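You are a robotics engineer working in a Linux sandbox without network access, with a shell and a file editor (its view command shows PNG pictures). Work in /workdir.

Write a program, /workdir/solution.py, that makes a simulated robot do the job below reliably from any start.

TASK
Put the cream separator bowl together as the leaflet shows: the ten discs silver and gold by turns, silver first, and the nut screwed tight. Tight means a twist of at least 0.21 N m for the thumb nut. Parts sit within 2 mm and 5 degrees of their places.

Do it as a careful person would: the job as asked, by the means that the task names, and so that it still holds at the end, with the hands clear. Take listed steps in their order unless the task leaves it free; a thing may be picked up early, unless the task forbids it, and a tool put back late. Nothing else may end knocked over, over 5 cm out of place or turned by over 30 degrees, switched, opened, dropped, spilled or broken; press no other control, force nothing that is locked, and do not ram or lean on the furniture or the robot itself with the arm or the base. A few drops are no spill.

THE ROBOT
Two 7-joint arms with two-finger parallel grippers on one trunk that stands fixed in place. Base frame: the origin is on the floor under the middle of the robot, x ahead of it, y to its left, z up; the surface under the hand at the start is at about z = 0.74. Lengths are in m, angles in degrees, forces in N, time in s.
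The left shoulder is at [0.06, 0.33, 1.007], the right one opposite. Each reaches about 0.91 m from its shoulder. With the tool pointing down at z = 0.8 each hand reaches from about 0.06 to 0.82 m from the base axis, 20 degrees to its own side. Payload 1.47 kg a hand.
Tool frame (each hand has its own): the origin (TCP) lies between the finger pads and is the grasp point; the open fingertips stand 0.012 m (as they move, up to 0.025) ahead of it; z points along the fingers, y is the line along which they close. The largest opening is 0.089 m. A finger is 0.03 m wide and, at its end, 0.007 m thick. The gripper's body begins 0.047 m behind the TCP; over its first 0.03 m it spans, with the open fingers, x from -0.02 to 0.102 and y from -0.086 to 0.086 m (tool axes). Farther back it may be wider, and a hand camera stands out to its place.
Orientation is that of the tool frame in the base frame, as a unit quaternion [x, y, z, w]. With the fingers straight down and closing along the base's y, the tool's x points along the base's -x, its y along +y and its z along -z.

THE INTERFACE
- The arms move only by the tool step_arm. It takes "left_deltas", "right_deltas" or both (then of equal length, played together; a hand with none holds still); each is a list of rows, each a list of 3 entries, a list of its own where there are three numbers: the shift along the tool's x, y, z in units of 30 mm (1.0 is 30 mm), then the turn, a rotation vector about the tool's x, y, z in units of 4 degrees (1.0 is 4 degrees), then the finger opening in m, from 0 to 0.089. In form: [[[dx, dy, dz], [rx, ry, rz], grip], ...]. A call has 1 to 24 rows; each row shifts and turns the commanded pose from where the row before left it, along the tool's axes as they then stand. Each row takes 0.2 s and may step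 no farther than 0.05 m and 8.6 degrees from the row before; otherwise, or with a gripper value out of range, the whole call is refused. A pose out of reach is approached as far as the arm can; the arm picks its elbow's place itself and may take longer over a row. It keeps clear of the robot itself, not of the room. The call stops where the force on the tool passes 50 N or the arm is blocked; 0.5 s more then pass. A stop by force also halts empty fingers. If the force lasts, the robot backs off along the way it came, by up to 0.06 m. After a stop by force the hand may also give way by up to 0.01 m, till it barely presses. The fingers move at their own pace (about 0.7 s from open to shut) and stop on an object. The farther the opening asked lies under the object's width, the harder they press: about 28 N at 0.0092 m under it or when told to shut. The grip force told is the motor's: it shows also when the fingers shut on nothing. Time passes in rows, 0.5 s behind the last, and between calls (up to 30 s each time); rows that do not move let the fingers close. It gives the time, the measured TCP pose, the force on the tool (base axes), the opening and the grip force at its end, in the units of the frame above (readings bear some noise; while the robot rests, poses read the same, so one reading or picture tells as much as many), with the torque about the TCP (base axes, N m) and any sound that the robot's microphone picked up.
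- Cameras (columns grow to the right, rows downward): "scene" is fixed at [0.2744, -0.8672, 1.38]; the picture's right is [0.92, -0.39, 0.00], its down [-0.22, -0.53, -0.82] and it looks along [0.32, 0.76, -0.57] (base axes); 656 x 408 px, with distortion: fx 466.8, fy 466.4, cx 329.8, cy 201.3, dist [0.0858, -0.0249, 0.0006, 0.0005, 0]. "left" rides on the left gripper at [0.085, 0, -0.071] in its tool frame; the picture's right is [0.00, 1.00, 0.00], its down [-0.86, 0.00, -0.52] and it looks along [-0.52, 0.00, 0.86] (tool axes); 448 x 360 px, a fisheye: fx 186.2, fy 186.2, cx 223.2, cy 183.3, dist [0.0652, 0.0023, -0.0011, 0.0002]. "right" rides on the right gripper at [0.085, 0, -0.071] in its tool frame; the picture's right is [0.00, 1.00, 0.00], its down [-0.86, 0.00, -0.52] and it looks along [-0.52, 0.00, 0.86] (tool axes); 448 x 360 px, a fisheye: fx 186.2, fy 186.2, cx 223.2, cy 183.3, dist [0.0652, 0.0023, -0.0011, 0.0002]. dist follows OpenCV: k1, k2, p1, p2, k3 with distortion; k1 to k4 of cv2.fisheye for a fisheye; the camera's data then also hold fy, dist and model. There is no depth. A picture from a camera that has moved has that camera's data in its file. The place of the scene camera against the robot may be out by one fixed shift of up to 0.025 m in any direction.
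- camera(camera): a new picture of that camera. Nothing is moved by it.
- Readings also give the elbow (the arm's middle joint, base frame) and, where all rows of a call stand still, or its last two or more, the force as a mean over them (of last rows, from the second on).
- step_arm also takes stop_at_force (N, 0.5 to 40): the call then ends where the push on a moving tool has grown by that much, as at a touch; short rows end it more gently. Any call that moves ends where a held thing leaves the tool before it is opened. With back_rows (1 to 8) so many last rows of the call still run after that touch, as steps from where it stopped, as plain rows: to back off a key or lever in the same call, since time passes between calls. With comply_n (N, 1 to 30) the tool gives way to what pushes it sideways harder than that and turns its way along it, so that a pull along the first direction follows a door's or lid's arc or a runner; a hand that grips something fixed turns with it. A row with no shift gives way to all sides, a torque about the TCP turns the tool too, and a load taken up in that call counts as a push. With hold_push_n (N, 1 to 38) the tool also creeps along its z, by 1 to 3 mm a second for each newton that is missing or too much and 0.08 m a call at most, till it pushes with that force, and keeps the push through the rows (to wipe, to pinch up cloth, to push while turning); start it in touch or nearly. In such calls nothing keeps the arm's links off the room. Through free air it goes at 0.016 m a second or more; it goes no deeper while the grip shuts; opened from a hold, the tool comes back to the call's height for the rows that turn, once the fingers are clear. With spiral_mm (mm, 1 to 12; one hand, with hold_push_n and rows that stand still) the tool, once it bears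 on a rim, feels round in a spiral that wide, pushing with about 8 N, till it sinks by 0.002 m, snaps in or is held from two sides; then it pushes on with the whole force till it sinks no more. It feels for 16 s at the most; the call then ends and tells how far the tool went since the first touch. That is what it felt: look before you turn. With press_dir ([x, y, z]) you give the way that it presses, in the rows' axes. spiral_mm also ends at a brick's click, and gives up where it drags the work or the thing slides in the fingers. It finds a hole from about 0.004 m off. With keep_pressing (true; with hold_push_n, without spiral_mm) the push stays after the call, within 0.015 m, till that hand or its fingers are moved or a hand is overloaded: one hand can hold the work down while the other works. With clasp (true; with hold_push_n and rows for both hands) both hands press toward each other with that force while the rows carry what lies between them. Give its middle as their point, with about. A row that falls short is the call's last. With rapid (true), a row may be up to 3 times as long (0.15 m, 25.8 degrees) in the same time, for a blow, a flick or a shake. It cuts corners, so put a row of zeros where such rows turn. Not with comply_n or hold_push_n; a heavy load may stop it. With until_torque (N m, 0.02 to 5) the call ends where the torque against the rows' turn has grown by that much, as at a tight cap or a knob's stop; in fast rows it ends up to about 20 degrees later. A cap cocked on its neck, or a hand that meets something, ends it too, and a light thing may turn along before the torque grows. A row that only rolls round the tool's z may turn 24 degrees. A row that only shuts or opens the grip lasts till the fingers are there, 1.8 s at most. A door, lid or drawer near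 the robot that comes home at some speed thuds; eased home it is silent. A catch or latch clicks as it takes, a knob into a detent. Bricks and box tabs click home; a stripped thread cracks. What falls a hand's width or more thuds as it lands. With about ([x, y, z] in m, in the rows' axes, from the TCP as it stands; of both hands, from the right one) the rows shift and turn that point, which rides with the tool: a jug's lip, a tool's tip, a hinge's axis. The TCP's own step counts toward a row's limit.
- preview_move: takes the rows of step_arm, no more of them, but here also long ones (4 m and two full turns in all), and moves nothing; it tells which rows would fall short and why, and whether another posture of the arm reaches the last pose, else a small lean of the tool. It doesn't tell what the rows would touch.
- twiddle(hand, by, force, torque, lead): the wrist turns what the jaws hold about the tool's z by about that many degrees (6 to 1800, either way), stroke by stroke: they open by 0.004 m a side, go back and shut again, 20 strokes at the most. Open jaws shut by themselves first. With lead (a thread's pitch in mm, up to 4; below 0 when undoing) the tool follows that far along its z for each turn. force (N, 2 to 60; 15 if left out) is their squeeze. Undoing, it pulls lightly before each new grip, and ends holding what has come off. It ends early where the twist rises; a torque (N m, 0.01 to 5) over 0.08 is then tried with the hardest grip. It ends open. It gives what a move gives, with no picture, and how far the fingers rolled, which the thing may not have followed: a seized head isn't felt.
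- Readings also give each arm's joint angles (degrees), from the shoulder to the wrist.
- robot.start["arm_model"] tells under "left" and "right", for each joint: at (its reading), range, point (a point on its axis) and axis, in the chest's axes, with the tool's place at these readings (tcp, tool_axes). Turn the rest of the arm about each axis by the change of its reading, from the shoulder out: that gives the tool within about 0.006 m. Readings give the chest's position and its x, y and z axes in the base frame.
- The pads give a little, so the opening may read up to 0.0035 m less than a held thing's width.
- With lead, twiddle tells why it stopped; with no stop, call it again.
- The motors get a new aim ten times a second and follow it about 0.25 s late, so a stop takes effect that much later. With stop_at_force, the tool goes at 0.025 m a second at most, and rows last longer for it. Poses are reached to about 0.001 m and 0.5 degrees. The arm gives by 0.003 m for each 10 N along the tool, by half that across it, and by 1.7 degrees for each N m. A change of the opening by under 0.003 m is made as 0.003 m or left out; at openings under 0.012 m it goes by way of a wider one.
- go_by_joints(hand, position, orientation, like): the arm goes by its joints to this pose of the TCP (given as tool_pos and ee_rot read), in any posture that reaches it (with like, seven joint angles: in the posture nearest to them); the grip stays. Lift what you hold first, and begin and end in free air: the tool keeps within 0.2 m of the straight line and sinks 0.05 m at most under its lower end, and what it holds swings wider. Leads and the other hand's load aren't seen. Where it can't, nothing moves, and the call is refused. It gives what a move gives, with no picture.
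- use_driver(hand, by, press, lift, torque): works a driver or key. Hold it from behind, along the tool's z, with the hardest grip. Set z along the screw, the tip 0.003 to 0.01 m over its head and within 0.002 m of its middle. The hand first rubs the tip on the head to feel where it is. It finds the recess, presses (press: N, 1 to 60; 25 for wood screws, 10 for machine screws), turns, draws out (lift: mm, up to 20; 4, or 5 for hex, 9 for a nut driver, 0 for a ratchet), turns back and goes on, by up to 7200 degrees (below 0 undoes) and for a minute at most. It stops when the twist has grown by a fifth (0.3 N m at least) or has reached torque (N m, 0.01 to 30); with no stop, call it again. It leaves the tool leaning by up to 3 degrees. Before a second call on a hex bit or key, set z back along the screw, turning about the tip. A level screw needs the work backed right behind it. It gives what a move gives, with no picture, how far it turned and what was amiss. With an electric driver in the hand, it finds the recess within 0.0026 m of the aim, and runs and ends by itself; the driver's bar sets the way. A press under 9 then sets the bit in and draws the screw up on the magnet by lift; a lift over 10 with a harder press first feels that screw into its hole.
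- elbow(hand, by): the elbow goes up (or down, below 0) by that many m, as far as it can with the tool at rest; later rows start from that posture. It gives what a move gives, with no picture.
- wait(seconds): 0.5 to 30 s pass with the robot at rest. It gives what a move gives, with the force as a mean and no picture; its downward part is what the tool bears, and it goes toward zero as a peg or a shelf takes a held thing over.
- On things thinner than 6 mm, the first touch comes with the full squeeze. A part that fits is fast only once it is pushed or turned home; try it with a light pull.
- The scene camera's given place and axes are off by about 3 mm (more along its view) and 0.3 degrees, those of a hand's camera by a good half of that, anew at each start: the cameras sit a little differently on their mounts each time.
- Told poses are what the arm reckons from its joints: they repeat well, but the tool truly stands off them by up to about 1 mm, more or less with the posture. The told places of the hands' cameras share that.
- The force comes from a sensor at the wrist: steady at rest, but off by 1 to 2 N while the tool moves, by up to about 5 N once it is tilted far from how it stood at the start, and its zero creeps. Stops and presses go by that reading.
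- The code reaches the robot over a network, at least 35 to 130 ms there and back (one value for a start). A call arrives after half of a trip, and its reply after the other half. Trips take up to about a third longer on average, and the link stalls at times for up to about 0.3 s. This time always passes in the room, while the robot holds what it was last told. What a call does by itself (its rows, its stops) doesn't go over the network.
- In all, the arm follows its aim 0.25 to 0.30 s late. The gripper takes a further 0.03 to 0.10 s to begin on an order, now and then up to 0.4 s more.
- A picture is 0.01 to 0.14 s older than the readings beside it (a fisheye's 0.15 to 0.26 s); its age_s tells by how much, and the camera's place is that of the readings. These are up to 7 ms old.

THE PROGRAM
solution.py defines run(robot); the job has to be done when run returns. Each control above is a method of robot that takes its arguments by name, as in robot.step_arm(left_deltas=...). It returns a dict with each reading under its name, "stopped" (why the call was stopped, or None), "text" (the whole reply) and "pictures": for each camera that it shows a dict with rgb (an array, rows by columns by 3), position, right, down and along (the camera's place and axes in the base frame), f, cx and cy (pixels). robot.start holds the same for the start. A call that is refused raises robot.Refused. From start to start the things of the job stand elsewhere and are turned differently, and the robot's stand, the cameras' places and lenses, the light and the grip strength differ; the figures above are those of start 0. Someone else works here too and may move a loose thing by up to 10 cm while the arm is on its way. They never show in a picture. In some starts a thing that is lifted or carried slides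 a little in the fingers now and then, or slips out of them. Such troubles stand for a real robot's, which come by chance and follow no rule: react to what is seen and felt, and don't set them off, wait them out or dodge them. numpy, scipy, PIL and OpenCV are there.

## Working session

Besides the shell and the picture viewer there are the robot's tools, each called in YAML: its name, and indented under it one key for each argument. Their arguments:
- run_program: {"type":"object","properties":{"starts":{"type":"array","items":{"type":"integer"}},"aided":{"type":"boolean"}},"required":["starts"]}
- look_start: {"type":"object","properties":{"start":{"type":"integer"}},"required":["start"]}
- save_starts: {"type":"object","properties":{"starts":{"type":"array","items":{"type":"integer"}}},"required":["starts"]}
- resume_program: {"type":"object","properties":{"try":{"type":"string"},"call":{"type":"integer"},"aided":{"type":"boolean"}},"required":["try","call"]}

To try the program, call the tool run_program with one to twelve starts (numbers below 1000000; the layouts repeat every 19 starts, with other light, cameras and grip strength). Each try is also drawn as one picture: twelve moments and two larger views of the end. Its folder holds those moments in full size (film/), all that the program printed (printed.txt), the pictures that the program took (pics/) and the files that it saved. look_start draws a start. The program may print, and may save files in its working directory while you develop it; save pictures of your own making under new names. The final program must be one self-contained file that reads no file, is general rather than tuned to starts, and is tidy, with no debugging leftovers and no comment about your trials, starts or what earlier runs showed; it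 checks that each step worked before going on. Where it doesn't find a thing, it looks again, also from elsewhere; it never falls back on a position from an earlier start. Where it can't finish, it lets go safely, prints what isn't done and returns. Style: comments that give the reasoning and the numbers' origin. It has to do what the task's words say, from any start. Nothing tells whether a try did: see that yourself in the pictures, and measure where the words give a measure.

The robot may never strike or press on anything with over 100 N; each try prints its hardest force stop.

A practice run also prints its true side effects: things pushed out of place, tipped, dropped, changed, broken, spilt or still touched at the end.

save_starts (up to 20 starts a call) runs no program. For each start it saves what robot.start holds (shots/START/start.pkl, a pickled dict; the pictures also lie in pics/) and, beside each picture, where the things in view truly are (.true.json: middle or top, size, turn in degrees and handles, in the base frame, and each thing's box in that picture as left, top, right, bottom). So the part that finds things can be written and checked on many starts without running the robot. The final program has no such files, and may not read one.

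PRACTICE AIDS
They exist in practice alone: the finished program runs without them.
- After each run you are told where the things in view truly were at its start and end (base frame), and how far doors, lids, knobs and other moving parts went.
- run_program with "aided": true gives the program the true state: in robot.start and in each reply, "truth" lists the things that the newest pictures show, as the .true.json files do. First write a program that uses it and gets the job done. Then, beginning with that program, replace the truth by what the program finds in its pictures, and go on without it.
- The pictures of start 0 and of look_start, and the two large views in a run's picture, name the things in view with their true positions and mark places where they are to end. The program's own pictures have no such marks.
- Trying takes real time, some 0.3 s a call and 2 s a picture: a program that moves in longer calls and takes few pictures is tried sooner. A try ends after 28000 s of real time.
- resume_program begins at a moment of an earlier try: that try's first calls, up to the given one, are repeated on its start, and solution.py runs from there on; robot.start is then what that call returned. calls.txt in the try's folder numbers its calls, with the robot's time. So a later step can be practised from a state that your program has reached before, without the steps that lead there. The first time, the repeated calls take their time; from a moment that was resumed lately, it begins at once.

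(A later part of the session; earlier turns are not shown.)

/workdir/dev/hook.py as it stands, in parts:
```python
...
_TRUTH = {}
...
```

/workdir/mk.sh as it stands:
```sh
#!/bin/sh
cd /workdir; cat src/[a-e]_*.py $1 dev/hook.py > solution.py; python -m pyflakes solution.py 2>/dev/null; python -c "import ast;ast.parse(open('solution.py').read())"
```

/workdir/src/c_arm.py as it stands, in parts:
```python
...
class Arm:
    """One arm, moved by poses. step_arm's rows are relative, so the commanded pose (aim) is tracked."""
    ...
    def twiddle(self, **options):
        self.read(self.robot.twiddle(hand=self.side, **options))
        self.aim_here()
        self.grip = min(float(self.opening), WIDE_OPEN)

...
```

run_program:
  starts: [72,76,77,80,81,82]
  aided: true

```text
start 72: the program ran to its end; ended at 1100 s after 653 calls; force stops 0; side effects: none; picture: runs/042_start72/film.png
truly, at the start (base frame, m): rubber ring middle [0.697, -0.077, 0.757], turned -107.0 degrees; disc carrier middle [0.774, 0.048, 0.769], turned 178.0 degrees; silver disc middle [0.569, 0.296, 0.771], turned -88.0 degrees; gold disc middle [0.504, -0.225, 0.771], turned -108.0 degrees; silver disc middle [0.571, 0.21, 0.771], turned -88.0 degrees; gold disc middle [0.478, -0.307, 0.771], turned -108.0 degrees; silver disc middle [0.573, 0.124, 0.771], turned -88.0 degrees; gold disc middle [0.452, -0.389, 0.771], turned -108.0 degrees; silver disc middle [0.653, 0.299, 0.771], turned -88.0 degrees; gold disc middle [0.584, -0.251, 0.771], turned -108.0 degrees; silver disc middle [0.655, 0.213, 0.771], turned -88.0 degrees; gold disc middle [0.558, -0.333, 0.771], turned -108.0 degrees; necked disc middle [0.657, 0.127, 0.777], turned -88.0 degrees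; bowl hood middle [0.718, -0.214, 0.775], turned -49.0 degrees; thumb nut middle [0.695, -0.366, 0.747], turned 40.0 degrees; peg board middle [0.518, -0.32, 0.763], turned -108.0 degrees
truly, at the end (base frame, m): rubber ring middle [0.56, -0.05, 0.777], turned -104.0 degrees; disc carrier middle [0.56, -0.05, 0.807], turned 178.0 degrees; silver disc middle [0.56, -0.05, 0.807], turned -90.0 degrees; gold disc middle [0.56, -0.05, 0.792], turned -108.0 degrees; silver disc middle [0.56, -0.051, 0.795], turned -90.0 degrees; gold disc middle [0.56, -0.05, 0.804], turned -108.0 degrees; silver disc middle [0.561, -0.05, 0.789], turned -89.0 degrees; gold disc middle [0.56, -0.05, 0.798], turned -107.0 degrees; silver disc middle [0.56, -0.05, 0.801], turned -89.0 degrees; gold disc middle [0.56, -0.05, 0.81], turned -108.0 degrees; necked disc middle [0.56, -0.051, 0.825], turned -89.0 degrees; bowl hood middle [0.56, -0.05, 0.814], turned -51.0 degrees; thumb nut middle [0.56, -0.05, 0.857], turned 46.0 degrees; peg board middle [0.518, -0.32, 0.763], turned -108.0 degrees; peg board middle [0.613, 0.212, 0.763], turned -88.0 degrees
The bowl is together and the nut is tight.

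start 76: the program ran to its end; ended at 1077 s after 653 calls; force stops 0; side effects: none; picture: runs/042_start76/film.png
truly, at the start (base frame, m): rubber ring middle [0.648, -0.135, 0.757], turned -98.0 degrees; disc carrier middle [0.801, 0.147, 0.769], turned 79.0 degrees; silver disc middle [0.522, 0.203, 0.771], turned -77.0 degrees; gold disc middle [0.477, -0.272, 0.771], turned -109.0 degrees; silver disc middle [0.541, 0.12, 0.771], turned -77.0 degrees; gold disc middle [0.448, -0.353, 0.771], turned -109.0 degrees; silver disc middle [0.56, 0.036, 0.771], turned -77.0 degrees; gold disc middle [0.42, -0.434, 0.771], turned -109.0 degrees; silver disc middle [0.604, 0.222, 0.771], turned -77.0 degrees; gold disc middle [0.556, -0.299, 0.771], turned -109.0 degrees; silver disc middle [0.623, 0.138, 0.771], turned -77.0 degrees; gold disc middle [0.528, -0.38, 0.771], turned -109.0 degrees; necked disc middle [0.642, 0.054, 0.777], turned -77.0 degrees; bowl hood middle [0.737, -0.457, 0.775], turned 84.0 degrees; thumb nut middle [0.644, -0.323, 0.747], turned 18.0 degrees; peg board middle [0.582, 0.129, 0.763], turned -77.0 degrees
truly, at the end (base frame, m): rubber ring middle [0.51, -0.1, 0.777], turned -96.0 degrees; disc carrier middle [0.511, -0.1, 0.807], turned 78.0 degrees; silver disc middle [0.511, -0.099, 0.807], turned -79.0 degrees; gold disc middle [0.51, -0.1, 0.792], turned -111.0 degrees; silver disc middle [0.51, -0.1, 0.795], turned -78.0 degrees; gold disc middle [0.51, -0.1, 0.804], turned -110.0 degrees; silver disc middle [0.51, -0.1, 0.789], turned -79.0 degrees; gold disc middle [0.51, -0.1, 0.798], turned -111.0 degrees; silver disc middle [0.51, -0.1, 0.801], turned -89.0 degrees; gold disc middle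 [0.511, -0.099, 0.81], turned -110.0 degrees; necked disc middle [0.51, -0.1, 0.825], turned -85.0 degrees; bowl hood middle [0.51, -0.1, 0.814], turned 84.0 degrees; thumb nut middle [0.51, -0.1, 0.857], turned 22.0 degrees; peg board middle [0.488, -0.367, 0.763], turned -109.0 degrees; peg board middle [0.582, 0.129, 0.763], turned -77.0 degrees
The bowl is together and the nut is tight.

start 77: the program ran to its end; ended at 1050 s after 665 calls; force stops 0; side effects: none; picture: runs/042_start77/film.png
truly, at the start (base frame, m): rubber ring middle [0.675, -0.026, 0.757], turned -91.0 degrees; disc carrier middle [0.792, 0.095, 0.769], turned -113.0 degrees; silver disc middle [0.499, 0.26, 0.771], turned -76.0 degrees; gold disc middle [0.507, -0.217, 0.771], turned -124.0 degrees; silver disc middle [0.519, 0.177, 0.771], turned -76.0 degrees; gold disc middle [0.458, -0.288, 0.771], turned -124.0 degrees; silver disc middle [0.54, 0.093, 0.771], turned -76.0 degrees; gold disc middle [0.41, -0.359, 0.771], turned -124.0 degrees; silver disc middle [0.581, 0.28, 0.771], turned -76.0 degrees; gold disc middle [0.576, -0.264, 0.771], turned -124.0 degrees; silver disc middle [0.601, 0.196, 0.771], turned -76.0 degrees; gold disc middle [0.528, -0.335, 0.771], turned -124.0 degrees; necked disc middle [0.621, 0.113, 0.777], turned -76.0 degrees; bowl hood middle [0.733, -0.154, 0.775], turned -113.0 degrees; thumb nut middle [0.791, -0.254, 0.747], turned -163.0 degrees; peg board middle [0.493, -0.312, 0.763], turned -124.0 degrees
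truly, at the end (base frame, m): rubber ring middle [0.56, -0.05, 0.777], turned -92.0 degrees; disc carrier middle [0.56, -0.05, 0.807], turned -114.0 degrees; silver disc middle [0.56, -0.051, 0.807], turned -79.0 degrees; gold disc middle [0.56, -0.05, 0.792], turned -126.0 degrees; silver disc middle [0.56, -0.05, 0.795], turned -79.0 degrees; gold disc middle [0.56, -0.05, 0.804], turned -126.0 degrees; silver disc middle [0.56, -0.05, 0.789], turned -77.0 degrees; gold disc middle [0.56, -0.05, 0.798], turned -123.0 degrees; silver disc middle [0.56, -0.05, 0.801], turned -78.0 degrees; gold disc middle [0.56, -0.05, 0.81], turned -125.0 degrees; necked disc middle [0.56, -0.051, 0.825], turned -76.0 degrees; bowl hood middle [0.56, -0.05, 0.814], turned -103.0 degrees; thumb nut middle [0.56, -0.05, 0.857], turned -138.0 degrees; peg board middle [0.493, -0.312, 0.763], turned -124.0 degrees; peg board middle [0.56, 0.187, 0.763], turned -76.0 degrees
The bowl is together and the nut is tight.

start 80: the program ran to its end; ended at 1121 s after 724 calls; force stops 0; side effects: none; picture: runs/042_start80/film.png
truly, at the start (base frame, m): rubber ring middle [0.608, -0.038, 0.757], turned -87.0 degrees; disc carrier middle [0.423, 0.297, 0.769], turned -131.0 degrees; silver disc middle [0.608, 0.321, 0.771], turned -108.0 degrees; gold disc middle [0.463, -0.169, 0.771], turned -79.0 degrees; silver disc middle [0.582, 0.239, 0.771], turned -108.0 degrees; gold disc middle [0.479, -0.254, 0.771], turned -79.0 degrees; silver disc middle [0.556, 0.157, 0.771], turned -108.0 degrees; gold disc middle [0.495, -0.338, 0.771], turned -79.0 degrees; silver disc middle [0.688, 0.295, 0.771], turned -108.0 degrees; gold disc middle [0.545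, -0.153, 0.771], turned -79.0 degrees; silver disc middle [0.662, 0.213, 0.771], turned -108.0 degrees; gold disc middle [0.561, -0.238, 0.771], turned -79.0 degrees; necked disc middle [0.636, 0.131, 0.777], turned -108.0 degrees; bowl hood middle [0.707, -0.117, 0.775], turned -5.0 degrees; thumb nut middle [0.723, -0.214, 0.747], turned 5.0 degrees; peg board middle [0.52, -0.246, 0.763], turned -79.0 degrees
truly, at the end (base frame, m): rubber ring middle [0.51, 0.001, 0.777], turned -82.0 degrees; disc carrier middle [0.511, 0.001, 0.807], turned -131.0 degrees; silver disc middle [0.51, 0.0, 0.807], turned -139.0 degrees; gold disc middle [0.51, 0.001, 0.798], turned -78.0 degrees; silver disc middle [0.51, 0.0, 0.795], turned -128.0 degrees; silver disc middle [0.511, 0.0, 0.789], turned -128.0 degrees; gold disc middle [0.511, 0.0, 0.792], turned -62.0 degrees; silver disc middle [0.51, 0.0, 0.801], turned -109.0 degrees; gold disc middle [0.51, 0.0, 0.804], turned -82.0 degrees; necked disc middle [0.511, 0.001, 0.825], turned -107.0 degrees; bowl hood middle [0.511, 0.0, 0.814], turned -4.0 degrees; thumb nut middle [0.51, 0.0, 0.857], turned 10.0 degrees; peg board middle [0.622, 0.226, 0.763], turned -108.0 degrees; peg board middle [0.52, -0.246, 0.763], turned -79.0 degrees
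Setback: the silver disc left the fingers.
The bowl is together and the nut is tight.

start 81: the program ran to its end; ended at 987 s after 632 calls; force stops 0; side effects: none; picture: runs/042_start81/film.png
truly, at the start (base frame, m): rubber ring middle [0.606, -0.041, 0.757], turned -94.0 degrees; disc carrier middle [0.724, 0.349, 0.769], turned 103.0 degrees; silver disc middle [0.434, 0.311, 0.771], turned -95.0 degrees; gold disc middle [0.466, -0.15, 0.771], turned -110.0 degrees; silver disc middle [0.426, 0.225, 0.771], turned -95.0 degrees; gold disc middle [0.437, -0.231, 0.771], turned -110.0 degrees; silver disc middle [0.418, 0.14, 0.771], turned -95.0 degrees; gold disc middle [0.408, -0.312, 0.771], turned -110.0 degrees; silver disc middle [0.517, 0.303, 0.771], turned -95.0 degrees; gold disc middle [0.545, -0.179, 0.771], turned -110.0 degrees; silver disc middle [0.51, 0.218, 0.771], turned -95.0 degrees; gold disc middle [0.516, -0.26, 0.771], turned -110.0 degrees; necked disc middle [0.502, 0.132, 0.777], turned -95.0 degrees; bowl hood middle [0.713, -0.397, 0.775], turned 68.0 degrees; thumb nut middle [0.697, -0.278, 0.747], turned -9.0 degrees; peg board middle [0.477, -0.246, 0.763], turned -110.0 degrees
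truly, at the end (base frame, m): rubber ring middle [0.511, 0.0, 0.777], turned -92.0 degrees; disc carrier middle [0.51, 0.0, 0.807], turned 103.0 degrees; gold disc middle [0.509, 0.0, 0.792], turned -112.0 degrees; silver disc middle [0.509, 0.0, 0.801], turned -94.0 degrees; gold disc middle [0.509, 0.0, 0.804], turned -110.0 degrees; silver disc middle [0.51, 0.0, 0.789], turned -97.0 degrees; silver disc middle [0.509, 0.0, 0.807], turned -127.0 degrees; gold disc middle [0.51, 0.0, 0.798], turned -111.0 degrees; silver disc middle [0.51, 0.0, 0.795], turned -97.0 degrees; gold disc middle [0.509, 0.0, 0.81], turned -111.0 degrees; necked disc middle [0.51, 0.0, 0.825], turned -94.0 degrees; bowl hood middle [0.51, 0.0, 0.814], turned 68.0 degrees; thumb nut middle [0.51, 0.0, 0.857], turned -2.0 degrees; peg board middle [0.468, 0.221, 0.763], turned -95.0 degrees; peg board middle [0.477, -0.246, 0.763], turned -110.0 degrees
The bowl is together and the nut is tight.

start 82: the program ran to its end; ended at 1081 s after 662 calls; force stops 0; side effects: none; picture: runs/042_start82/film.png
truly, at the start (base frame, m): rubber ring middle [0.667, -0.081, 0.757], turned -114.0 degrees; disc carrier middle [0.803, 0.261, 0.769], turned 6.0 degrees; silver disc middle [0.506, 0.264, 0.771], turned -72.0 degrees; gold disc middle [0.532, -0.19, 0.771], turned -92.0 degrees; silver disc middle [0.532, 0.182, 0.771], turned -72.0 degrees; gold disc middle [0.53, -0.276, 0.771], turned -92.0 degrees; silver disc middle [0.559, 0.1, 0.771], turned -72.0 degrees; gold disc middle [0.527, -0.362, 0.771], turned -92.0 degrees; silver disc middle [0.586, 0.289, 0.771], turned -72.0 degrees; gold disc middle [0.616, -0.193, 0.771], turned -92.0 degrees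; silver disc middle [0.612, 0.208, 0.771], turned -72.0 degrees; gold disc middle [0.614, -0.279, 0.771], turned -92.0 degrees; necked disc middle [0.639, 0.126, 0.777], turned -72.0 degrees; bowl hood middle [0.75, -0.259, 0.775], turned -163.0 degrees; thumb nut middle [0.7, -0.451, 0.747], turned 11.0 degrees; peg board middle [0.572, -0.277, 0.763], turned -92.0 degrees
truly, at the end (base frame, m): rubber ring middle [0.561, -0.05, 0.777], turned -110.0 degrees; disc carrier middle [0.559, -0.05, 0.807], turned 5.0 degrees; silver disc middle [0.56, -0.05, 0.807], turned -75.0 degrees; gold disc middle [0.559, -0.05, 0.792], turned -88.0 degrees; silver disc middle [0.559, -0.05, 0.795], turned -72.0 degrees; gold disc middle [0.56, -0.05, 0.804], turned -73.0 degrees; gold disc middle [0.559, -0.05, 0.798], turned -95.0 degrees; silver disc middle [0.559, -0.05, 0.801], turned -73.0 degrees; gold disc middle [0.56, -0.05, 0.81], turned -92.0 degrees; necked disc middle [0.56, -0.05, 0.825], turned -73.0 degrees; bowl hood middle [0.561, -0.05, 0.814], turned -152.0 degrees; thumb nut middle [0.56, -0.05, 0.857], turned 14.0 degrees; peg board middle [0.572, 0.195, 0.763], turned -72.0 degrees; peg board middle [0.572, -0.277, 0.763], turned -92.0 degrees
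The bowl is together and the nut is tight.
```

```bash
cd /workdir && for r in runs/042_*; do echo $r; grep -E "rolled|stood|gripforce" $r/log.txt | sed -E 's/\[0\.[0-9]+, .*//; s/the twist at the wrist rose to the//' | cut -c1-140; grep "seated thumb" $r/log.txt | tail -1 | cut -c1-170; done; python dev/anom.py runs/042_*
```

```text
runs/042_start72
[ 626  955.9]    < right  ['fingers rolled: 1060.0', 'strokes: 7'] 
[ 626  955.9]   stood 0.0
[ 635 1024.7]    < right  ['fingers rolled: 900.0', 'strokes: 6'] 
[ 635 1024.7]   stood 0.0
[ 642 1062.8]    < right  torque asked for ['fingers rolled: 182.0', 'strokes: 4'] 
[ 643 1074.8]    < right  torque asked for ['fingers rolled: 1.0', 'strokes: 2'] 
[ 644 1086.9]    < right  torque asked for ['fingers rolled: 1.0', 'strokes: 2'] 
[ 644 1086.9]   stood 0.32
[ 653 1100.3] gripforce {'left': 19.8, 'right': 20.8}
[ 646 1087.8]   seated thumb nut True [0.3 0.2 0.8] [-0. -0.] 0.8159 [-0.    0.08  0.74] TRUE d=[-0.2  0.8  0. ] tilt=0
runs/042_start76
[ 631  937.6]    < right  ['fingers rolled: 1050.0', 'strokes: 7'] 
[ 631  937.6]   stood 0.0
[ 640 1005.5]    < right  ['fingers rolled: 910.0', 'strokes: 6'] 
[ 640 1005.5]   stood 0.0
[ 644 1041.0]    < right  torque asked for ['fingers rolled: 182.0', 'strokes: 4'] 
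[ 645 1053.0]    < right  torque asked for ['fingers rolled: 1.0', 'strokes: 2'] 
[ 646 1065.1]    < right  torque asked for ['fingers rolled: 0.0', 'strokes: 2'] 
[ 646 1065.1]   stood 0.32
[ 653 1076.5] gripforce {'left': 25.7, 'right': 28.4}
[ 648 1065.9]   seated thumb nut True [-0.  -0.3  0.4] [0.4 0.1] 0.8351 [0.18 0.07 0.73] TRUE d=[-0.6 -0.7  0. ] tilt=0
runs/042_start77
[ 643  908.3]    < right  ['fingers rolled: 1060.0', 'strokes: 7'] 
[ 643  908.3]   stood 0.0
[ 647  971.1]    < right  ['fingers rolled: 900.0', 'strokes: 6'] 
[ 647  971.1]   stood 0.0
[ 656 1009.6]    < right  torque asked for ['fingers rolled: 184.0', 'strokes: 4'] 
[ 657 1031.8]    < right  torque asked for ['fingers rolled: 59.0', 'strokes: 4'] 
[ 658 1039.4]    < right  ['fingers rolled: 60.0', 'strokes: 1'] 
[ 658 1039.4]   stood 0.25
[ 665 1049.5] gripforce {'left': 22.3, 'right': 22.3}
[ 660 1040.2]   seated thumb nut True [0.5 0.5 0.2] [ 0.1 -0.4] 0.7382 [-0.2   0.08  0.66] TRUE d=[0.5 0.1 0. ] tilt=0
runs/042_start80
[ 701  982.2]    < right  ['fingers rolled: 1060.0', 'strokes: 7'] 
[ 701  982.2]   stood 0.0
[ 707 1047.1]    < right  ['fingers rolled: 900.0', 'strokes: 6'] 
[ 707 1047.1]   stood 0.0
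[ 716 1086.8]    < right  torque asked for ['fingers rolled: 197.0', 'strokes: 4'] 
[ 717 1098.8]    < right  torque asked for ['fingers rolled: 1.0', 'strokes: 2'] 
[ 718 1110.8]    < right  torque asked for ['fingers rolled: 1.0', 'strokes: 2'] 
[ 718 1110.8]   stood 0.32
[ 724 1120.8] gripforce {'left': 27.1, 'right': 27.9}
[ 720 1111.5]   seated thumb nut True [-0.1 -0.3 -0.2] [0.5 0.4] 0.8194 [0.24 0.07 0.69] TRUE d=[0.6 0.5 0. ] tilt=0
runs/042_start81
[ 603  845.9]    < right  ['fingers rolled: 1060.0', 'strokes: 7'] 
[ 603  845.9]   stood 0.0
[ 612  912.2]    < right  ['fingers rolled: 900.0', 'strokes: 6'] 
[ 612  912.2]   stood 0.0
[ 621  950.6]    < right  torque asked for ['fingers rolled: 184.0', 'strokes: 4'] 
[ 622  962.1]    < right  torque asked for ['fingers rolled: 1.0', 'strokes: 2'] 
[ 623  973.9]    < right  torque asked for ['fingers rolled: 1.0', 'strokes: 2'] 
[ 623  973.9]   stood 0.32
[ 632  986.6] gripforce {'left': 25.1, 'right': 27.0}
[ 625  974.6]   seated thumb nut True [0.4 0.1 1. ] [0.3 0.3] 0.8355 [0.07 0.06 0.71] TRUE d=[ 0.7 -0.8  0. ] tilt=0
runs/042_start82
[ 635  945.5]    < right  ['fingers rolled: 1060.0', 'strokes: 7'] 
[ 635  945.5]   stood 0.0
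[ 644 1013.1]    < right  ['fingers rolled: 900.0', 'strokes: 6'] 
[ 644 1013.1]   stood 0.0
[ 653 1053.0]    < right  torque asked for ['fingers rolled: 183.0', 'strokes: 4'] 
[ 654 1064.9]    < right  torque asked for ['fingers rolled: 1.0', 'strokes: 2'] 
[ 655 1071.4]    < right  ['fingers rolled: 60.0', 'strokes: 1'] 
[ 655 1071.4]   stood 0.25
[ 662 1081.4] gripforce {'left': 24.7, 'right': 27.6}
[ 657 1072.3]   seated thumb nut True [ 0.  -0.1  0.7] [0.3 0.2] 0.7367 [-0.57  0.12  0.81] TRUE d=[ 0.9 -0.2  0. ] tilt=0
== 042_start72 [ 653 1100.3] cpu 51.9635 The bowl is together and the nut is tigh
[ 70 123.7] PART rubber ring
88 plan the rubber ring right yaw 252 slant 35 cost 17.59
== 042_start76 [ 653 1076.5] cpu 51.4212 The bowl is together and the nut is tigh
[ 70 119.7] PART rubber ring
86 plan the rubber ring right yaw 262 slant 35 cost 41.43
[ 134 243.6] PART disc carrier
182 !! felt disc carrier -0.5 [-0.2 -0.3 1. ]
[ 557 780.4] PART bowl hood
583 < right stopped in row 4 (right hand): it sank and bears again, or is held from two sides; the commanded pose is now the measured one ['the right 
== 042_start77 [ 665 1049.5] cpu 49.1432 The bowl is together and the nut is tigh
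[ 70 118.5] PART rubber ring
88 plan the rubber ring left yaw 89 slant 35 cost 43.35
== 042_start80 [ 724 1120.8] cpu 63.7464 The bowl is together and the nut is tigh
[ 70 118.2] PART rubber ring
85 plan the rubber ring right yaw 273 slant 35 cost 52.36
110 held [-2.9 0.3 -1.8] tilt [-0. 2.8 0.1] 0.885 0.006 SLID TRUE d=[-2.5 -0.1 -2.5] tilt=1
[ 392 546.8] PART silver disc
412 < left stopped in row 8 (left hand): the held thing left the tool; the commanded pose is now the measured one [] [0.572, 0.198, 0.902] [-0.1, -0.1
412 !! Setback the silver disc left the fingers
465 examine silver disc [0.582 0.244 0.775] tilt 40 low 0.749 0.764 TRUE d=[-1. 1.4 0.4] tilt=40
[ 523 701.9] PART silver disc
548 held [-1.8 0.1 -3.4] tilt [-0.9 -6.5 0.4] 0.823 0.058 SLID TRUE d=[-0.2 -1.1 -3.2] tilt=7
== 042_start81 [ 632  986.6] cpu 51.6756 The bowl is together and the nut is tigh
[ 70 116.8] PART rubber ring
85 plan the rubber ring right yaw 265 slant 35 cost 71.81
[ 562 725.6] PART thumb nut
587 < right stopped in row 4 (right hand): it sank and bears again, or is held from two sides; the commanded pose is now the measured one ['the right 
== 042_start82 [ 662 1081.4] cpu 53.0839 The bowl is together and the nut is tigh
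[ 70 123.6] PART rubber ring
106 held [-1.9 -1.5 -1. ] tilt [-0. 2.9 0.1] 0.895 0.006 SLID TRUE d=[-1.6 -0.2 -1.5] tilt=2
[ 310 473.0] PART silver disc
334 held [-0.4 -1.1 -1.9] tilt [-0.4 8.2 0.6] 0.793 0.059 SLID TRUE d=[-0.7 0.8 -2.7] tilt=8
```

```bash
cd /workdir && cat > dev/x.py <<'E'
def run(robot):
    arm = Arm(robot, "right"); arm.grip = float(arm.opening)
    def nut():
        robot.camera(camera="right")
        t = [t for t in _TRUTH["now"] if t["name"] == "thumb nut"][0]
        return t["yaw"]
    out = open("curve.txt", "w")
    print(nut(), file=out)
    r = robot.twiddle(hand="right", by=160, force=20, lead=2)
    print(nut(), r["stopped"], r["right_joint angles"][6], r["right_ft_torque"], file=out)
    Z = [0,0,0]
    def rows(rs, **o):
        r = robot.step_arm(right_deltas=rs, **o)
        tq = [r["right_ft_torque"][2]] + [robot.step_arm(right_deltas=[[Z, Z, rs[-1][2]]])["right_ft_torque"][2] for _ in range(2)]
        yaw = np.degrees(np.arctan2(*Rotation.from_quat(r["right_ee_rot"]).as_matrix()[1::-1, 0]))
        print("hand", round(yaw, 1), "nut", nut(), "tq", tq, "w", r["right_width"], file=out)
    rows([[Z, [0, 0, -5], 0.047]] * 3)
    rows([[Z, Z, 0.0]])
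    for k in range(48): rows([[Z, [0, 0, 0.25], 0.0]])
    rows([[Z, Z, 0.047]])
    rows([[Z, Z, 0.0]])
    for k in range(24): rows([[Z, [0, 0, -0.25], 0.0]])
    rows([[Z, Z, 0.047]])
    out.close()
E
./mk.sh dev/x.py; sed -n 641,644p runs/042_start76/calls.txt
```

```text
641 1006.4 s step_arm
642 1006.4 s camera
643 1007.3 s step_arm
644 1041.0 s twiddle
```

resume_program:
  try: "042_start76"
  call: 643
  aided: true

```text
start 76: the program ran to its end; ended at 1226 s after 311 calls; force stops 0; side effects: none; picture: runs/043_start76/film.png
truly, at the start (base frame, m): rubber ring middle [0.648, -0.135, 0.757], turned -98.0 degrees; disc carrier middle [0.801, 0.147, 0.769], turned 79.0 degrees; silver disc middle [0.522, 0.203, 0.771], turned -77.0 degrees; gold disc middle [0.477, -0.272, 0.771], turned -109.0 degrees; silver disc middle [0.541, 0.12, 0.771], turned -77.0 degrees; gold disc middle [0.448, -0.353, 0.771], turned -109.0 degrees; silver disc middle [0.56, 0.036, 0.771], turned -77.0 degrees; gold disc middle [0.42, -0.434, 0.771], turned -109.0 degrees; silver disc middle [0.604, 0.222, 0.771], turned -77.0 degrees; gold disc middle [0.556, -0.299, 0.771], turned -109.0 degrees; silver disc middle [0.623, 0.138, 0.771], turned -77.0 degrees; gold disc middle [0.528, -0.38, 0.771], turned -109.0 degrees; necked disc middle [0.642, 0.054, 0.777], turned -77.0 degrees; bowl hood middle [0.737, -0.457, 0.775], turned 84.0 degrees; thumb nut middle [0.644, -0.323, 0.747], turned 18.0 degrees; peg board middle [0.582, 0.129, 0.763], turned -77.0 degrees
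truly, at the end (base frame, m): rubber ring middle [0.51, -0.1, 0.777], turned -96.0 degrees; disc carrier middle [0.511, -0.1, 0.807], turned 78.0 degrees; silver disc middle [0.511, -0.099, 0.807], turned -79.0 degrees; gold disc middle [0.51, -0.1, 0.792], turned -111.0 degrees; silver disc middle [0.51, -0.1, 0.795], turned -78.0 degrees; gold disc middle [0.51, -0.1, 0.804], turned -110.0 degrees; silver disc middle [0.51, -0.1, 0.789], turned -79.0 degrees; gold disc middle [0.511, -0.1, 0.816], turned -109.0 degrees; silver disc middle [0.51, -0.1, 0.813], turned -88.0 degrees; gold disc middle [0.51, -0.1, 0.798], turned -111.0 degrees; silver disc middle [0.51, -0.1, 0.801], turned -89.0 degrees; gold disc middle [0.511, -0.099, 0.81], turned -110.0 degrees; necked disc middle [0.51, -0.1, 0.825], turned -85.0 degrees; bowl hood middle [0.51, -0.1, 0.814], turned 84.0 degrees; thumb nut middle [0.51, -0.1, 0.857], turned 24.0 degrees; ring rest middle [0.648, -0.135, 0.748], turned -98.0 degrees
```

```bash
cd /workdir; cat runs/043_start76/curve.txt
```

```text
-148.0
51.0 None 141.3 [0.01, 0.01, 0.01]
hand -53.8 nut 51.0 tq [0.01, 0.0, 0.01] w 0.0473
hand -54.1 nut 51.0 tq [0.0, 0.01, 0.0] w 0.0307
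hand -55.0 nut 50.0 tq [0.03, 0.01, 0.01] w 0.0307
hand -56.2 nut 49.0 tq [0.03, 0.03, 0.01] w 0.0307
hand -57.0 nut 48.0 tq [0.03, 0.01, 0.01] w 0.0307
hand -57.8 nut 47.0 tq [0.03, 0.01, 0.01] w 0.0307
hand -58.8 nut 46.0 tq [0.03, 0.0, 0.0] w 0.0307
hand -59.7 nut 45.0 tq [0.03, 0.01, 0.02] w 0.0307
hand -60.8 nut 45.0 tq [0.02, 0.01, 0.02] w 0.0307
hand -61.8 nut 44.0 tq [0.02, 0.01, 0.0] w 0.0307
hand -62.8 nut 43.0 tq [0.03, 0.03, 0.01] w 0.0307
hand -63.9 nut 41.0 tq [0.03, 0.01, 0.01] w 0.0307
hand -64.8 nut 40.0 tq [0.02, 0.03, 0.02] w 0.0307
hand -65.8 nut 39.0 tq [0.02, 0.02, 0.01] w 0.0307
hand -66.9 nut 38.0 tq [0.02, 0.01, 0.03] w 0.0307
hand -68.0 nut 37.0 tq [0.01, 0.01, 0.01] w 0.0307
hand -68.9 nut 36.0 tq [0.03, 0.03, 0.03] w 0.0307
hand -69.9 nut 35.0 tq [0.02, 0.02, 0.02] w 0.0307
hand -70.8 nut 34.0 tq [0.03, 0.03, 0.03] w 0.0307
hand -71.8 nut 33.0 tq [0.01, 0.02, 0.03] w 0.0307
hand -72.8 nut 33.0 tq [0.03, 0.03, 0.03] w 0.0307
hand -73.7 nut 32.0 tq [0.03, 0.02, 0.02] w 0.0307
hand -74.7 nut 31.0 tq [0.02, 0.02, 0.02] w 0.0307
hand -75.8 nut 29.0 tq [0.04, 0.03, 0.03] w 0.0307
hand -76.9 nut 28.0 tq [-0.04, 0.03, -0.03] w 0.0307
hand -77.7 nut 28.0 tq [0.11, 0.0, 0.08] w 0.0307
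hand -78.6 nut 27.0 tq [0.08, 0.08, 0.05] w 0.0307
hand -79.6 nut 26.0 tq [0.22, 0.25, 0.09] w 0.0307
hand -80.3 nut 25.0 tq [0.3, 0.17, 0.16] w 0.0307
hand -81.2 nut 25.0 tq [0.35, 0.32, 0.27] w 0.0312
hand -82.5 nut 24.0 tq [0.4, 0.2, 0.22] w 0.0312
hand -83.1 nut 24.0 tq [0.42, 0.23, 0.35] w 0.0312
hand -84.2 nut 24.0 tq [0.43, 0.22, 0.23] w 0.0312
hand -85.2 nut 24.0 tq [0.4, 0.28, 0.22] w 0.0312
hand -86.4 nut 24.0 tq [0.38, 0.35, 0.21] w 0.0315
hand -87.2 nut 23.0 tq [0.37, 0.35, 0.18] w 0.0315
hand -88.5 nut 23.0 tq [0.35, 0.18, 0.15] w 0.0315
hand -89.5 nut 23.0 tq [0.3, 0.28, 0.18] w 0.0315
hand -90.5 nut 23.0 tq [0.33, 0.26, 0.24] w 0.0315
hand -91.5 nut 23.0 tq [0.31, 0.28, 0.1] w 0.0315
hand -92.4 nut 23.0 tq [0.3, 0.26, 0.2] w 0.032
hand -93.4 nut 23.0 tq [0.26, 0.2, 0.18] w 0.032
hand -94.8 nut 23.0 tq [0.2, 0.24, 0.19] w 0.032
hand -95.5 nut 23.0 tq [0.25, 0.04, 0.2] w 0.032
hand -96.3 nut 23.0 tq [0.18, 0.23, 0.12] w 0.032
hand -97.5 nut 23.0 tq [0.19, 0.07, 0.2] w 0.032
hand -98.6 nut 23.0 tq [0.21, 0.08, 0.14] w 0.032
hand -99.5 nut 23.0 tq [0.19, 0.04, 0.15] w 0.032
hand -100.7 nut 23.0 tq [0.17, 0.08, 0.03] w 0.032
hand -101.8 nut 23.0 tq [0.16, 0.0, 0.05] w 0.032
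hand -101.9 nut 23.0 tq [0.0, 0.0, 0.0] w 0.0473
hand -101.9 nut 23.0 tq [0.1, 0.03, 0.04] w 0.032
hand -101.4 nut 23.0 tq [-0.28, -0.18, -0.25] w 0.032
hand -100.7 nut 23.0 tq [-0.27, -0.12, -0.1] w 0.032
hand -99.7 nut 23.0 tq [-0.27, -0.25, -0.05] w 0.032
hand -98.6 nut 23.0 tq [-0.25, -0.2, 0.0] w 0.032
hand -97.5 nut 23.0 tq [-0.18, -0.18, -0.13] w 0.032
hand -96.5 nut 23.0 tq [-0.22, -0.13, -0.16] w 0.032
hand -95.6 nut 23.0 tq [-0.19, -0.09, -0.14] w 0.032
hand -94.4 nut 24.0 tq [-0.18, -0.15, 0.06] w 0.032
hand -93.5 nut 24.0 tq [-0.17, -0.03, 0.01] w 0.032
hand -92.4 nut 24.0 tq [-0.1, 0.03, -0.12] w 0.032
hand -91.6 nut 24.0 tq [-0.14, -0.01, 0.05] w 0.032
hand -90.4 nut 24.0 tq [-0.12, 0.01, -0.02] w 0.0315
hand -89.2 nut 24.0 tq [-0.1, -0.09, 0.06] w 0.0315
hand -88.1 nut 24.0 tq [-0.09, -0.03, 0.1] w 0.0315
hand -87.2 nut 24.0 tq [-0.07, 0.03, -0.02] w 0.0315
hand -85.9 nut 24.0 tq [-0.01, 0.08, 0.15] w 0.0312
hand -85.2 nut 24.0 tq [0.02, 0.01, 0.04] w 0.0312
hand -84.0 nut 24.0 tq [0.0, 0.11, 0.1] w 0.0312
hand -83.4 nut 24.0 tq [0.06, 0.11, -0.02] w 0.0312
hand -82.5 nut 24.0 tq [-0.14, -0.04, -0.1] w 0.0307
hand -81.5 nut 24.0 tq [-0.17, -0.14, -0.12] w 0.0307
hand -80.8 nut 24.0 tq [-0.24, -0.15, -0.15] w 0.0307
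hand -79.6 nut 24.0 tq [-0.36, -0.26, -0.2] w 0.0312
hand -79.0 nut 24.0 tq [-0.35, -0.27, -0.24] w 0.0312
hand -78.7 nut 24.0 tq [0.01, 0.01, 0.01] w 0.0473
```

```bash
cd /workdir && echo 'MODE="flip"' > dev/x.py && cat dev/under.py >> dev/x.py && ./mk.sh dev/x.py
```

```text
(no output)
```

run_program:
  starts: [72,81]
  aided: true

```text
start 72: the program ran to its end; ended at 909 s after 420 calls; force stops 0; side effects: none; picture: runs/044_start72/film.png
truly, at the start (base frame, m): rubber ring middle [0.697, -0.077, 0.757], turned -107.0 degrees; disc carrier middle [0.774, 0.048, 0.769], turned 178.0 degrees; silver disc middle [0.569, 0.296, 0.771], turned -88.0 degrees; gold disc middle [0.504, -0.225, 0.771], turned -108.0 degrees; silver disc middle [0.571, 0.21, 0.771], turned -88.0 degrees; gold disc middle [0.478, -0.307, 0.771], turned -108.0 degrees; silver disc middle [0.573, 0.124, 0.771], turned -88.0 degrees; gold disc middle [0.452, -0.389, 0.771], turned -108.0 degrees; silver disc middle [0.653, 0.299, 0.771], turned -88.0 degrees; gold disc middle [0.584, -0.251, 0.771], turned -108.0 degrees; silver disc middle [0.655, 0.213, 0.771], turned -88.0 degrees; gold disc middle [0.558, -0.333, 0.771], turned -108.0 degrees; necked disc middle [0.657, 0.127, 0.777], turned -88.0 degrees; bowl hood middle [0.718, -0.214, 0.775], turned -49.0 degrees; thumb nut middle [0.695, -0.366, 0.747], turned 40.0 degrees; peg board middle [0.518, -0.32, 0.763], turned -108.0 degrees
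truly, at the end (base frame, m): disc carrier middle [0.774, 0.048, 0.769], turned 178.0 degrees; silver disc middle [0.569, 0.296, 0.771], turned -88.0 degrees; gold disc middle [0.504, -0.225, 0.771], turned -108.0 degrees; silver disc middle [0.571, 0.21, 0.771], turned -88.0 degrees; gold disc middle [0.478, -0.307, 0.771], turned -108.0 degrees; silver disc middle [0.573, 0.124, 0.771], turned -88.0 degrees; gold disc middle [0.452, -0.389, 0.771], turned -108.0 degrees; silver disc middle [0.653, 0.299, 0.771], turned -88.0 degrees; gold disc middle [0.584, -0.251, 0.771], turned -108.0 degrees; silver disc middle [0.655, 0.213, 0.771], turned -88.0 degrees; gold disc middle [0.558, -0.333, 0.771], turned -108.0 degrees; necked disc middle [0.657, 0.127, 0.777], turned -88.0 degrees; bowl hood middle [0.56, -0.05, 0.814], turned -50.0 degrees; thumb nut middle [0.56, -0.05, 0.857], turned 108.0 degrees; peg board middle [0.518, -0.32, 0.763], turned -108.0 degrees; peg board middle [0.613, 0.212, 0.763], turned -88.0 degrees

start 81: the program ran to its end; ended at 152 s after 78 calls; force stops 0; side effects: none; picture: runs/044_start81/film.png
truly, at the start (base frame, m): rubber ring middle [0.606, -0.041, 0.757], turned -94.0 degrees; disc carrier middle [0.724, 0.349, 0.769], turned 103.0 degrees; silver disc middle [0.434, 0.311, 0.771], turned -95.0 degrees; gold disc middle [0.466, -0.15, 0.771], turned -110.0 degrees; silver disc middle [0.426, 0.225, 0.771], turned -95.0 degrees; gold disc middle [0.437, -0.231, 0.771], turned -110.0 degrees; silver disc middle [0.418, 0.14, 0.771], turned -95.0 degrees; gold disc middle [0.408, -0.312, 0.771], turned -110.0 degrees; silver disc middle [0.517, 0.303, 0.771], turned -95.0 degrees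; gold disc middle [0.545, -0.179, 0.771], turned -110.0 degrees; silver disc middle [0.51, 0.218, 0.771], turned -95.0 degrees; gold disc middle [0.516, -0.26, 0.771], turned -110.0 degrees; necked disc middle [0.502, 0.132, 0.777], turned -95.0 degrees; bowl hood middle [0.713, -0.397, 0.775], turned 68.0 degrees; thumb nut middle [0.697, -0.278, 0.747], turned -9.0 degrees; peg board middle [0.477, -0.246, 0.763], turned -110.0 degrees
truly, at the end (base frame, m): rubber ring middle [0.606, -0.041, 0.757], turned -94.0 degrees; disc carrier middle [0.724, 0.349, 0.769], turned 103.0 degrees; silver disc middle [0.434, 0.311, 0.771], turned -95.0 degrees; gold disc middle [0.466, -0.15, 0.771], turned -110.0 degrees; silver disc middle [0.426, 0.225, 0.771], turned -95.0 degrees; gold disc middle [0.437, -0.231, 0.771], turned -110.0 degrees; silver disc middle [0.418, 0.14, 0.771], turned -95.0 degrees; gold disc middle [0.408, -0.312, 0.771], turned -110.0 degrees; silver disc middle [0.517, 0.303, 0.771], turned -95.0 degrees; gold disc middle [0.545, -0.179, 0.771], turned -110.0 degrees; silver disc middle [0.51, 0.218, 0.771], turned -95.0 degrees; gold disc middle [0.516, -0.26, 0.771], turned -110.0 degrees; necked disc middle [0.502, 0.132, 0.777], turned -95.0 degrees; bowl hood middle [0.713, -0.397, 0.775], turned 68.0 degrees; thumb nut middle [0.658, -0.22, 0.747], turned 1.0 degrees; peg board middle [0.477, -0.246, 0.763], turned -110.0 degrees
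CRASH ing(arm.at, arm.axes); spot.axes = np.eye(3); spot.place[2] = TABLE
  File "solution.py", line 1223, in pick
    thing = self.spot(thing, arm)
  File "solution.py", line 1154, in spot
    raise Setback(f"the {thing.kind.name} isn't where it was")
<run_path>.Setback: the thumb nut isn't where it was
```

```bash
cd /workdir; python dev/anom.py runs/044_start72; grep -E "rolled|stood|gripforce|seated thumb" runs/044_start72/log.txt | sed -E 's/\[0\.[0-9]+, .*//; s/the twist at the wrist rose to the//' | cut -c1-160
```

```text
== 044_start72 [ 420  909.3] cpu 43.4492 
106 !! [{'name': 'thumb nut', 'centre': [0.355, -0.103, 0.756], 'size': [0.032, 0.032, 0.014], 'yaw': 38.0, 'tilt': 90, 'foot_top_z': [0.734, 0.778]}]
116 !! [{'name': 'thumb nut', 'centre': [0.361, -0.099, 0.747], 'size': [0.032, 0.032, 0.014], 'yaw': 30.0, 'tilt': 180, 'foot_top_z': [0.74, 0.754]}]
165 examine thumb nut [ 0.361 -0.100 0.747] tilt 2 low 0.739 0.870 TRUE d=[-0.4 1.2 -0.4] tilt=180
[ 165 283.8] PART rubber ring
185 plan the rubber ring right yaw 252 slant 35 cost 23.45
[ 272 448.7] PART thumb nut
320 plan the thumb nut right yaw 75 slant 0 under cost 1.91
347 offered [-0.3 -0.1 0. ] 0.638 TRUE d=[-0.2 1.1 -1. ] tilt=90
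[ 304  487.7]   seated thumb nut True [ 0.1 -0.2  0.5] [ 0.5 -0.7] 0.8086 [0.18 0.06 0.68] TRUE d=[-0.3 -0.1  0. ] tilt=180
[ 312  502.4]   seated thumb nut True [ 0.4 -0.2  0.8] [0.4 0. ] 0.7843 [0.01 0.09 0.78] TRUE d=[-0.3 -0.1  0. ] tilt=180
[ 319  573.5]    < right  ['fingers rolled: 1060.0', 'strokes: 7'] 
[ 319  573.5]   stood 0.0
[ 377  662.4]   seated thumb nut True [-0.2 -0.  10.5] [-0.1 -0.1] 0.8592 [-0.11  0.11  0.74] TRUE d=[-1.1 -0.4 10. ] tilt=0
[ 386  680.2]   seated thumb nut True [-0.4  0.4  9.7] [0.  0.3] 0.8257 [-0.27  0.11  0.81] TRUE d=[-1.1 -0.4 10. ] tilt=0
[ 393  752.0]    < left  ['fingers rolled: 1080.0', 'strokes: 7'] 
[ 393  752.0]   stood 0.0
[ 395  752.9]   seated thumb nut True [-0.4  0.1  6. ] [0.2 1.1] 0.8393 [0.13 0.06 0.69] TRUE d=[-1.1 -0.4  5. ] tilt=0
[ 402  820.1]    < left  ['fingers rolled: 900.0', 'strokes: 6'] 
[ 402  820.1]   stood 0.0
[ 404  821.0]   seated thumb nut True [ 0.2 -0.   0.8] [-0.6  1.3] 0.8316 [0.14 0.07 0.71] TRUE d=[-1.1 -0.4  1. ] tilt=0
[ 411  851.1]    < left  torque asked for ['fingers rolled: 131.0', 'strokes: 3'] 
[ 412  881.5]    < left  torque asked for ['fingers rolled: 58.0', 'strokes: 4'] 
[ 413  893.7]    < left  torque asked for ['fingers rolled: 1.0', 'strokes: 2'] 
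[ 413  893.7]   stood 0.32
[ 415  894.5]   seated thumb nut True [-0.2  0.4  0.5] [-0.8 -0. ] 0.8282 [0.17 0.06 0.69] TRUE d=[-1.1 -0.4  0. ] tilt=0
[ 420  909.3] gripforce {'left': 20.5, 'right': 21.2}
```

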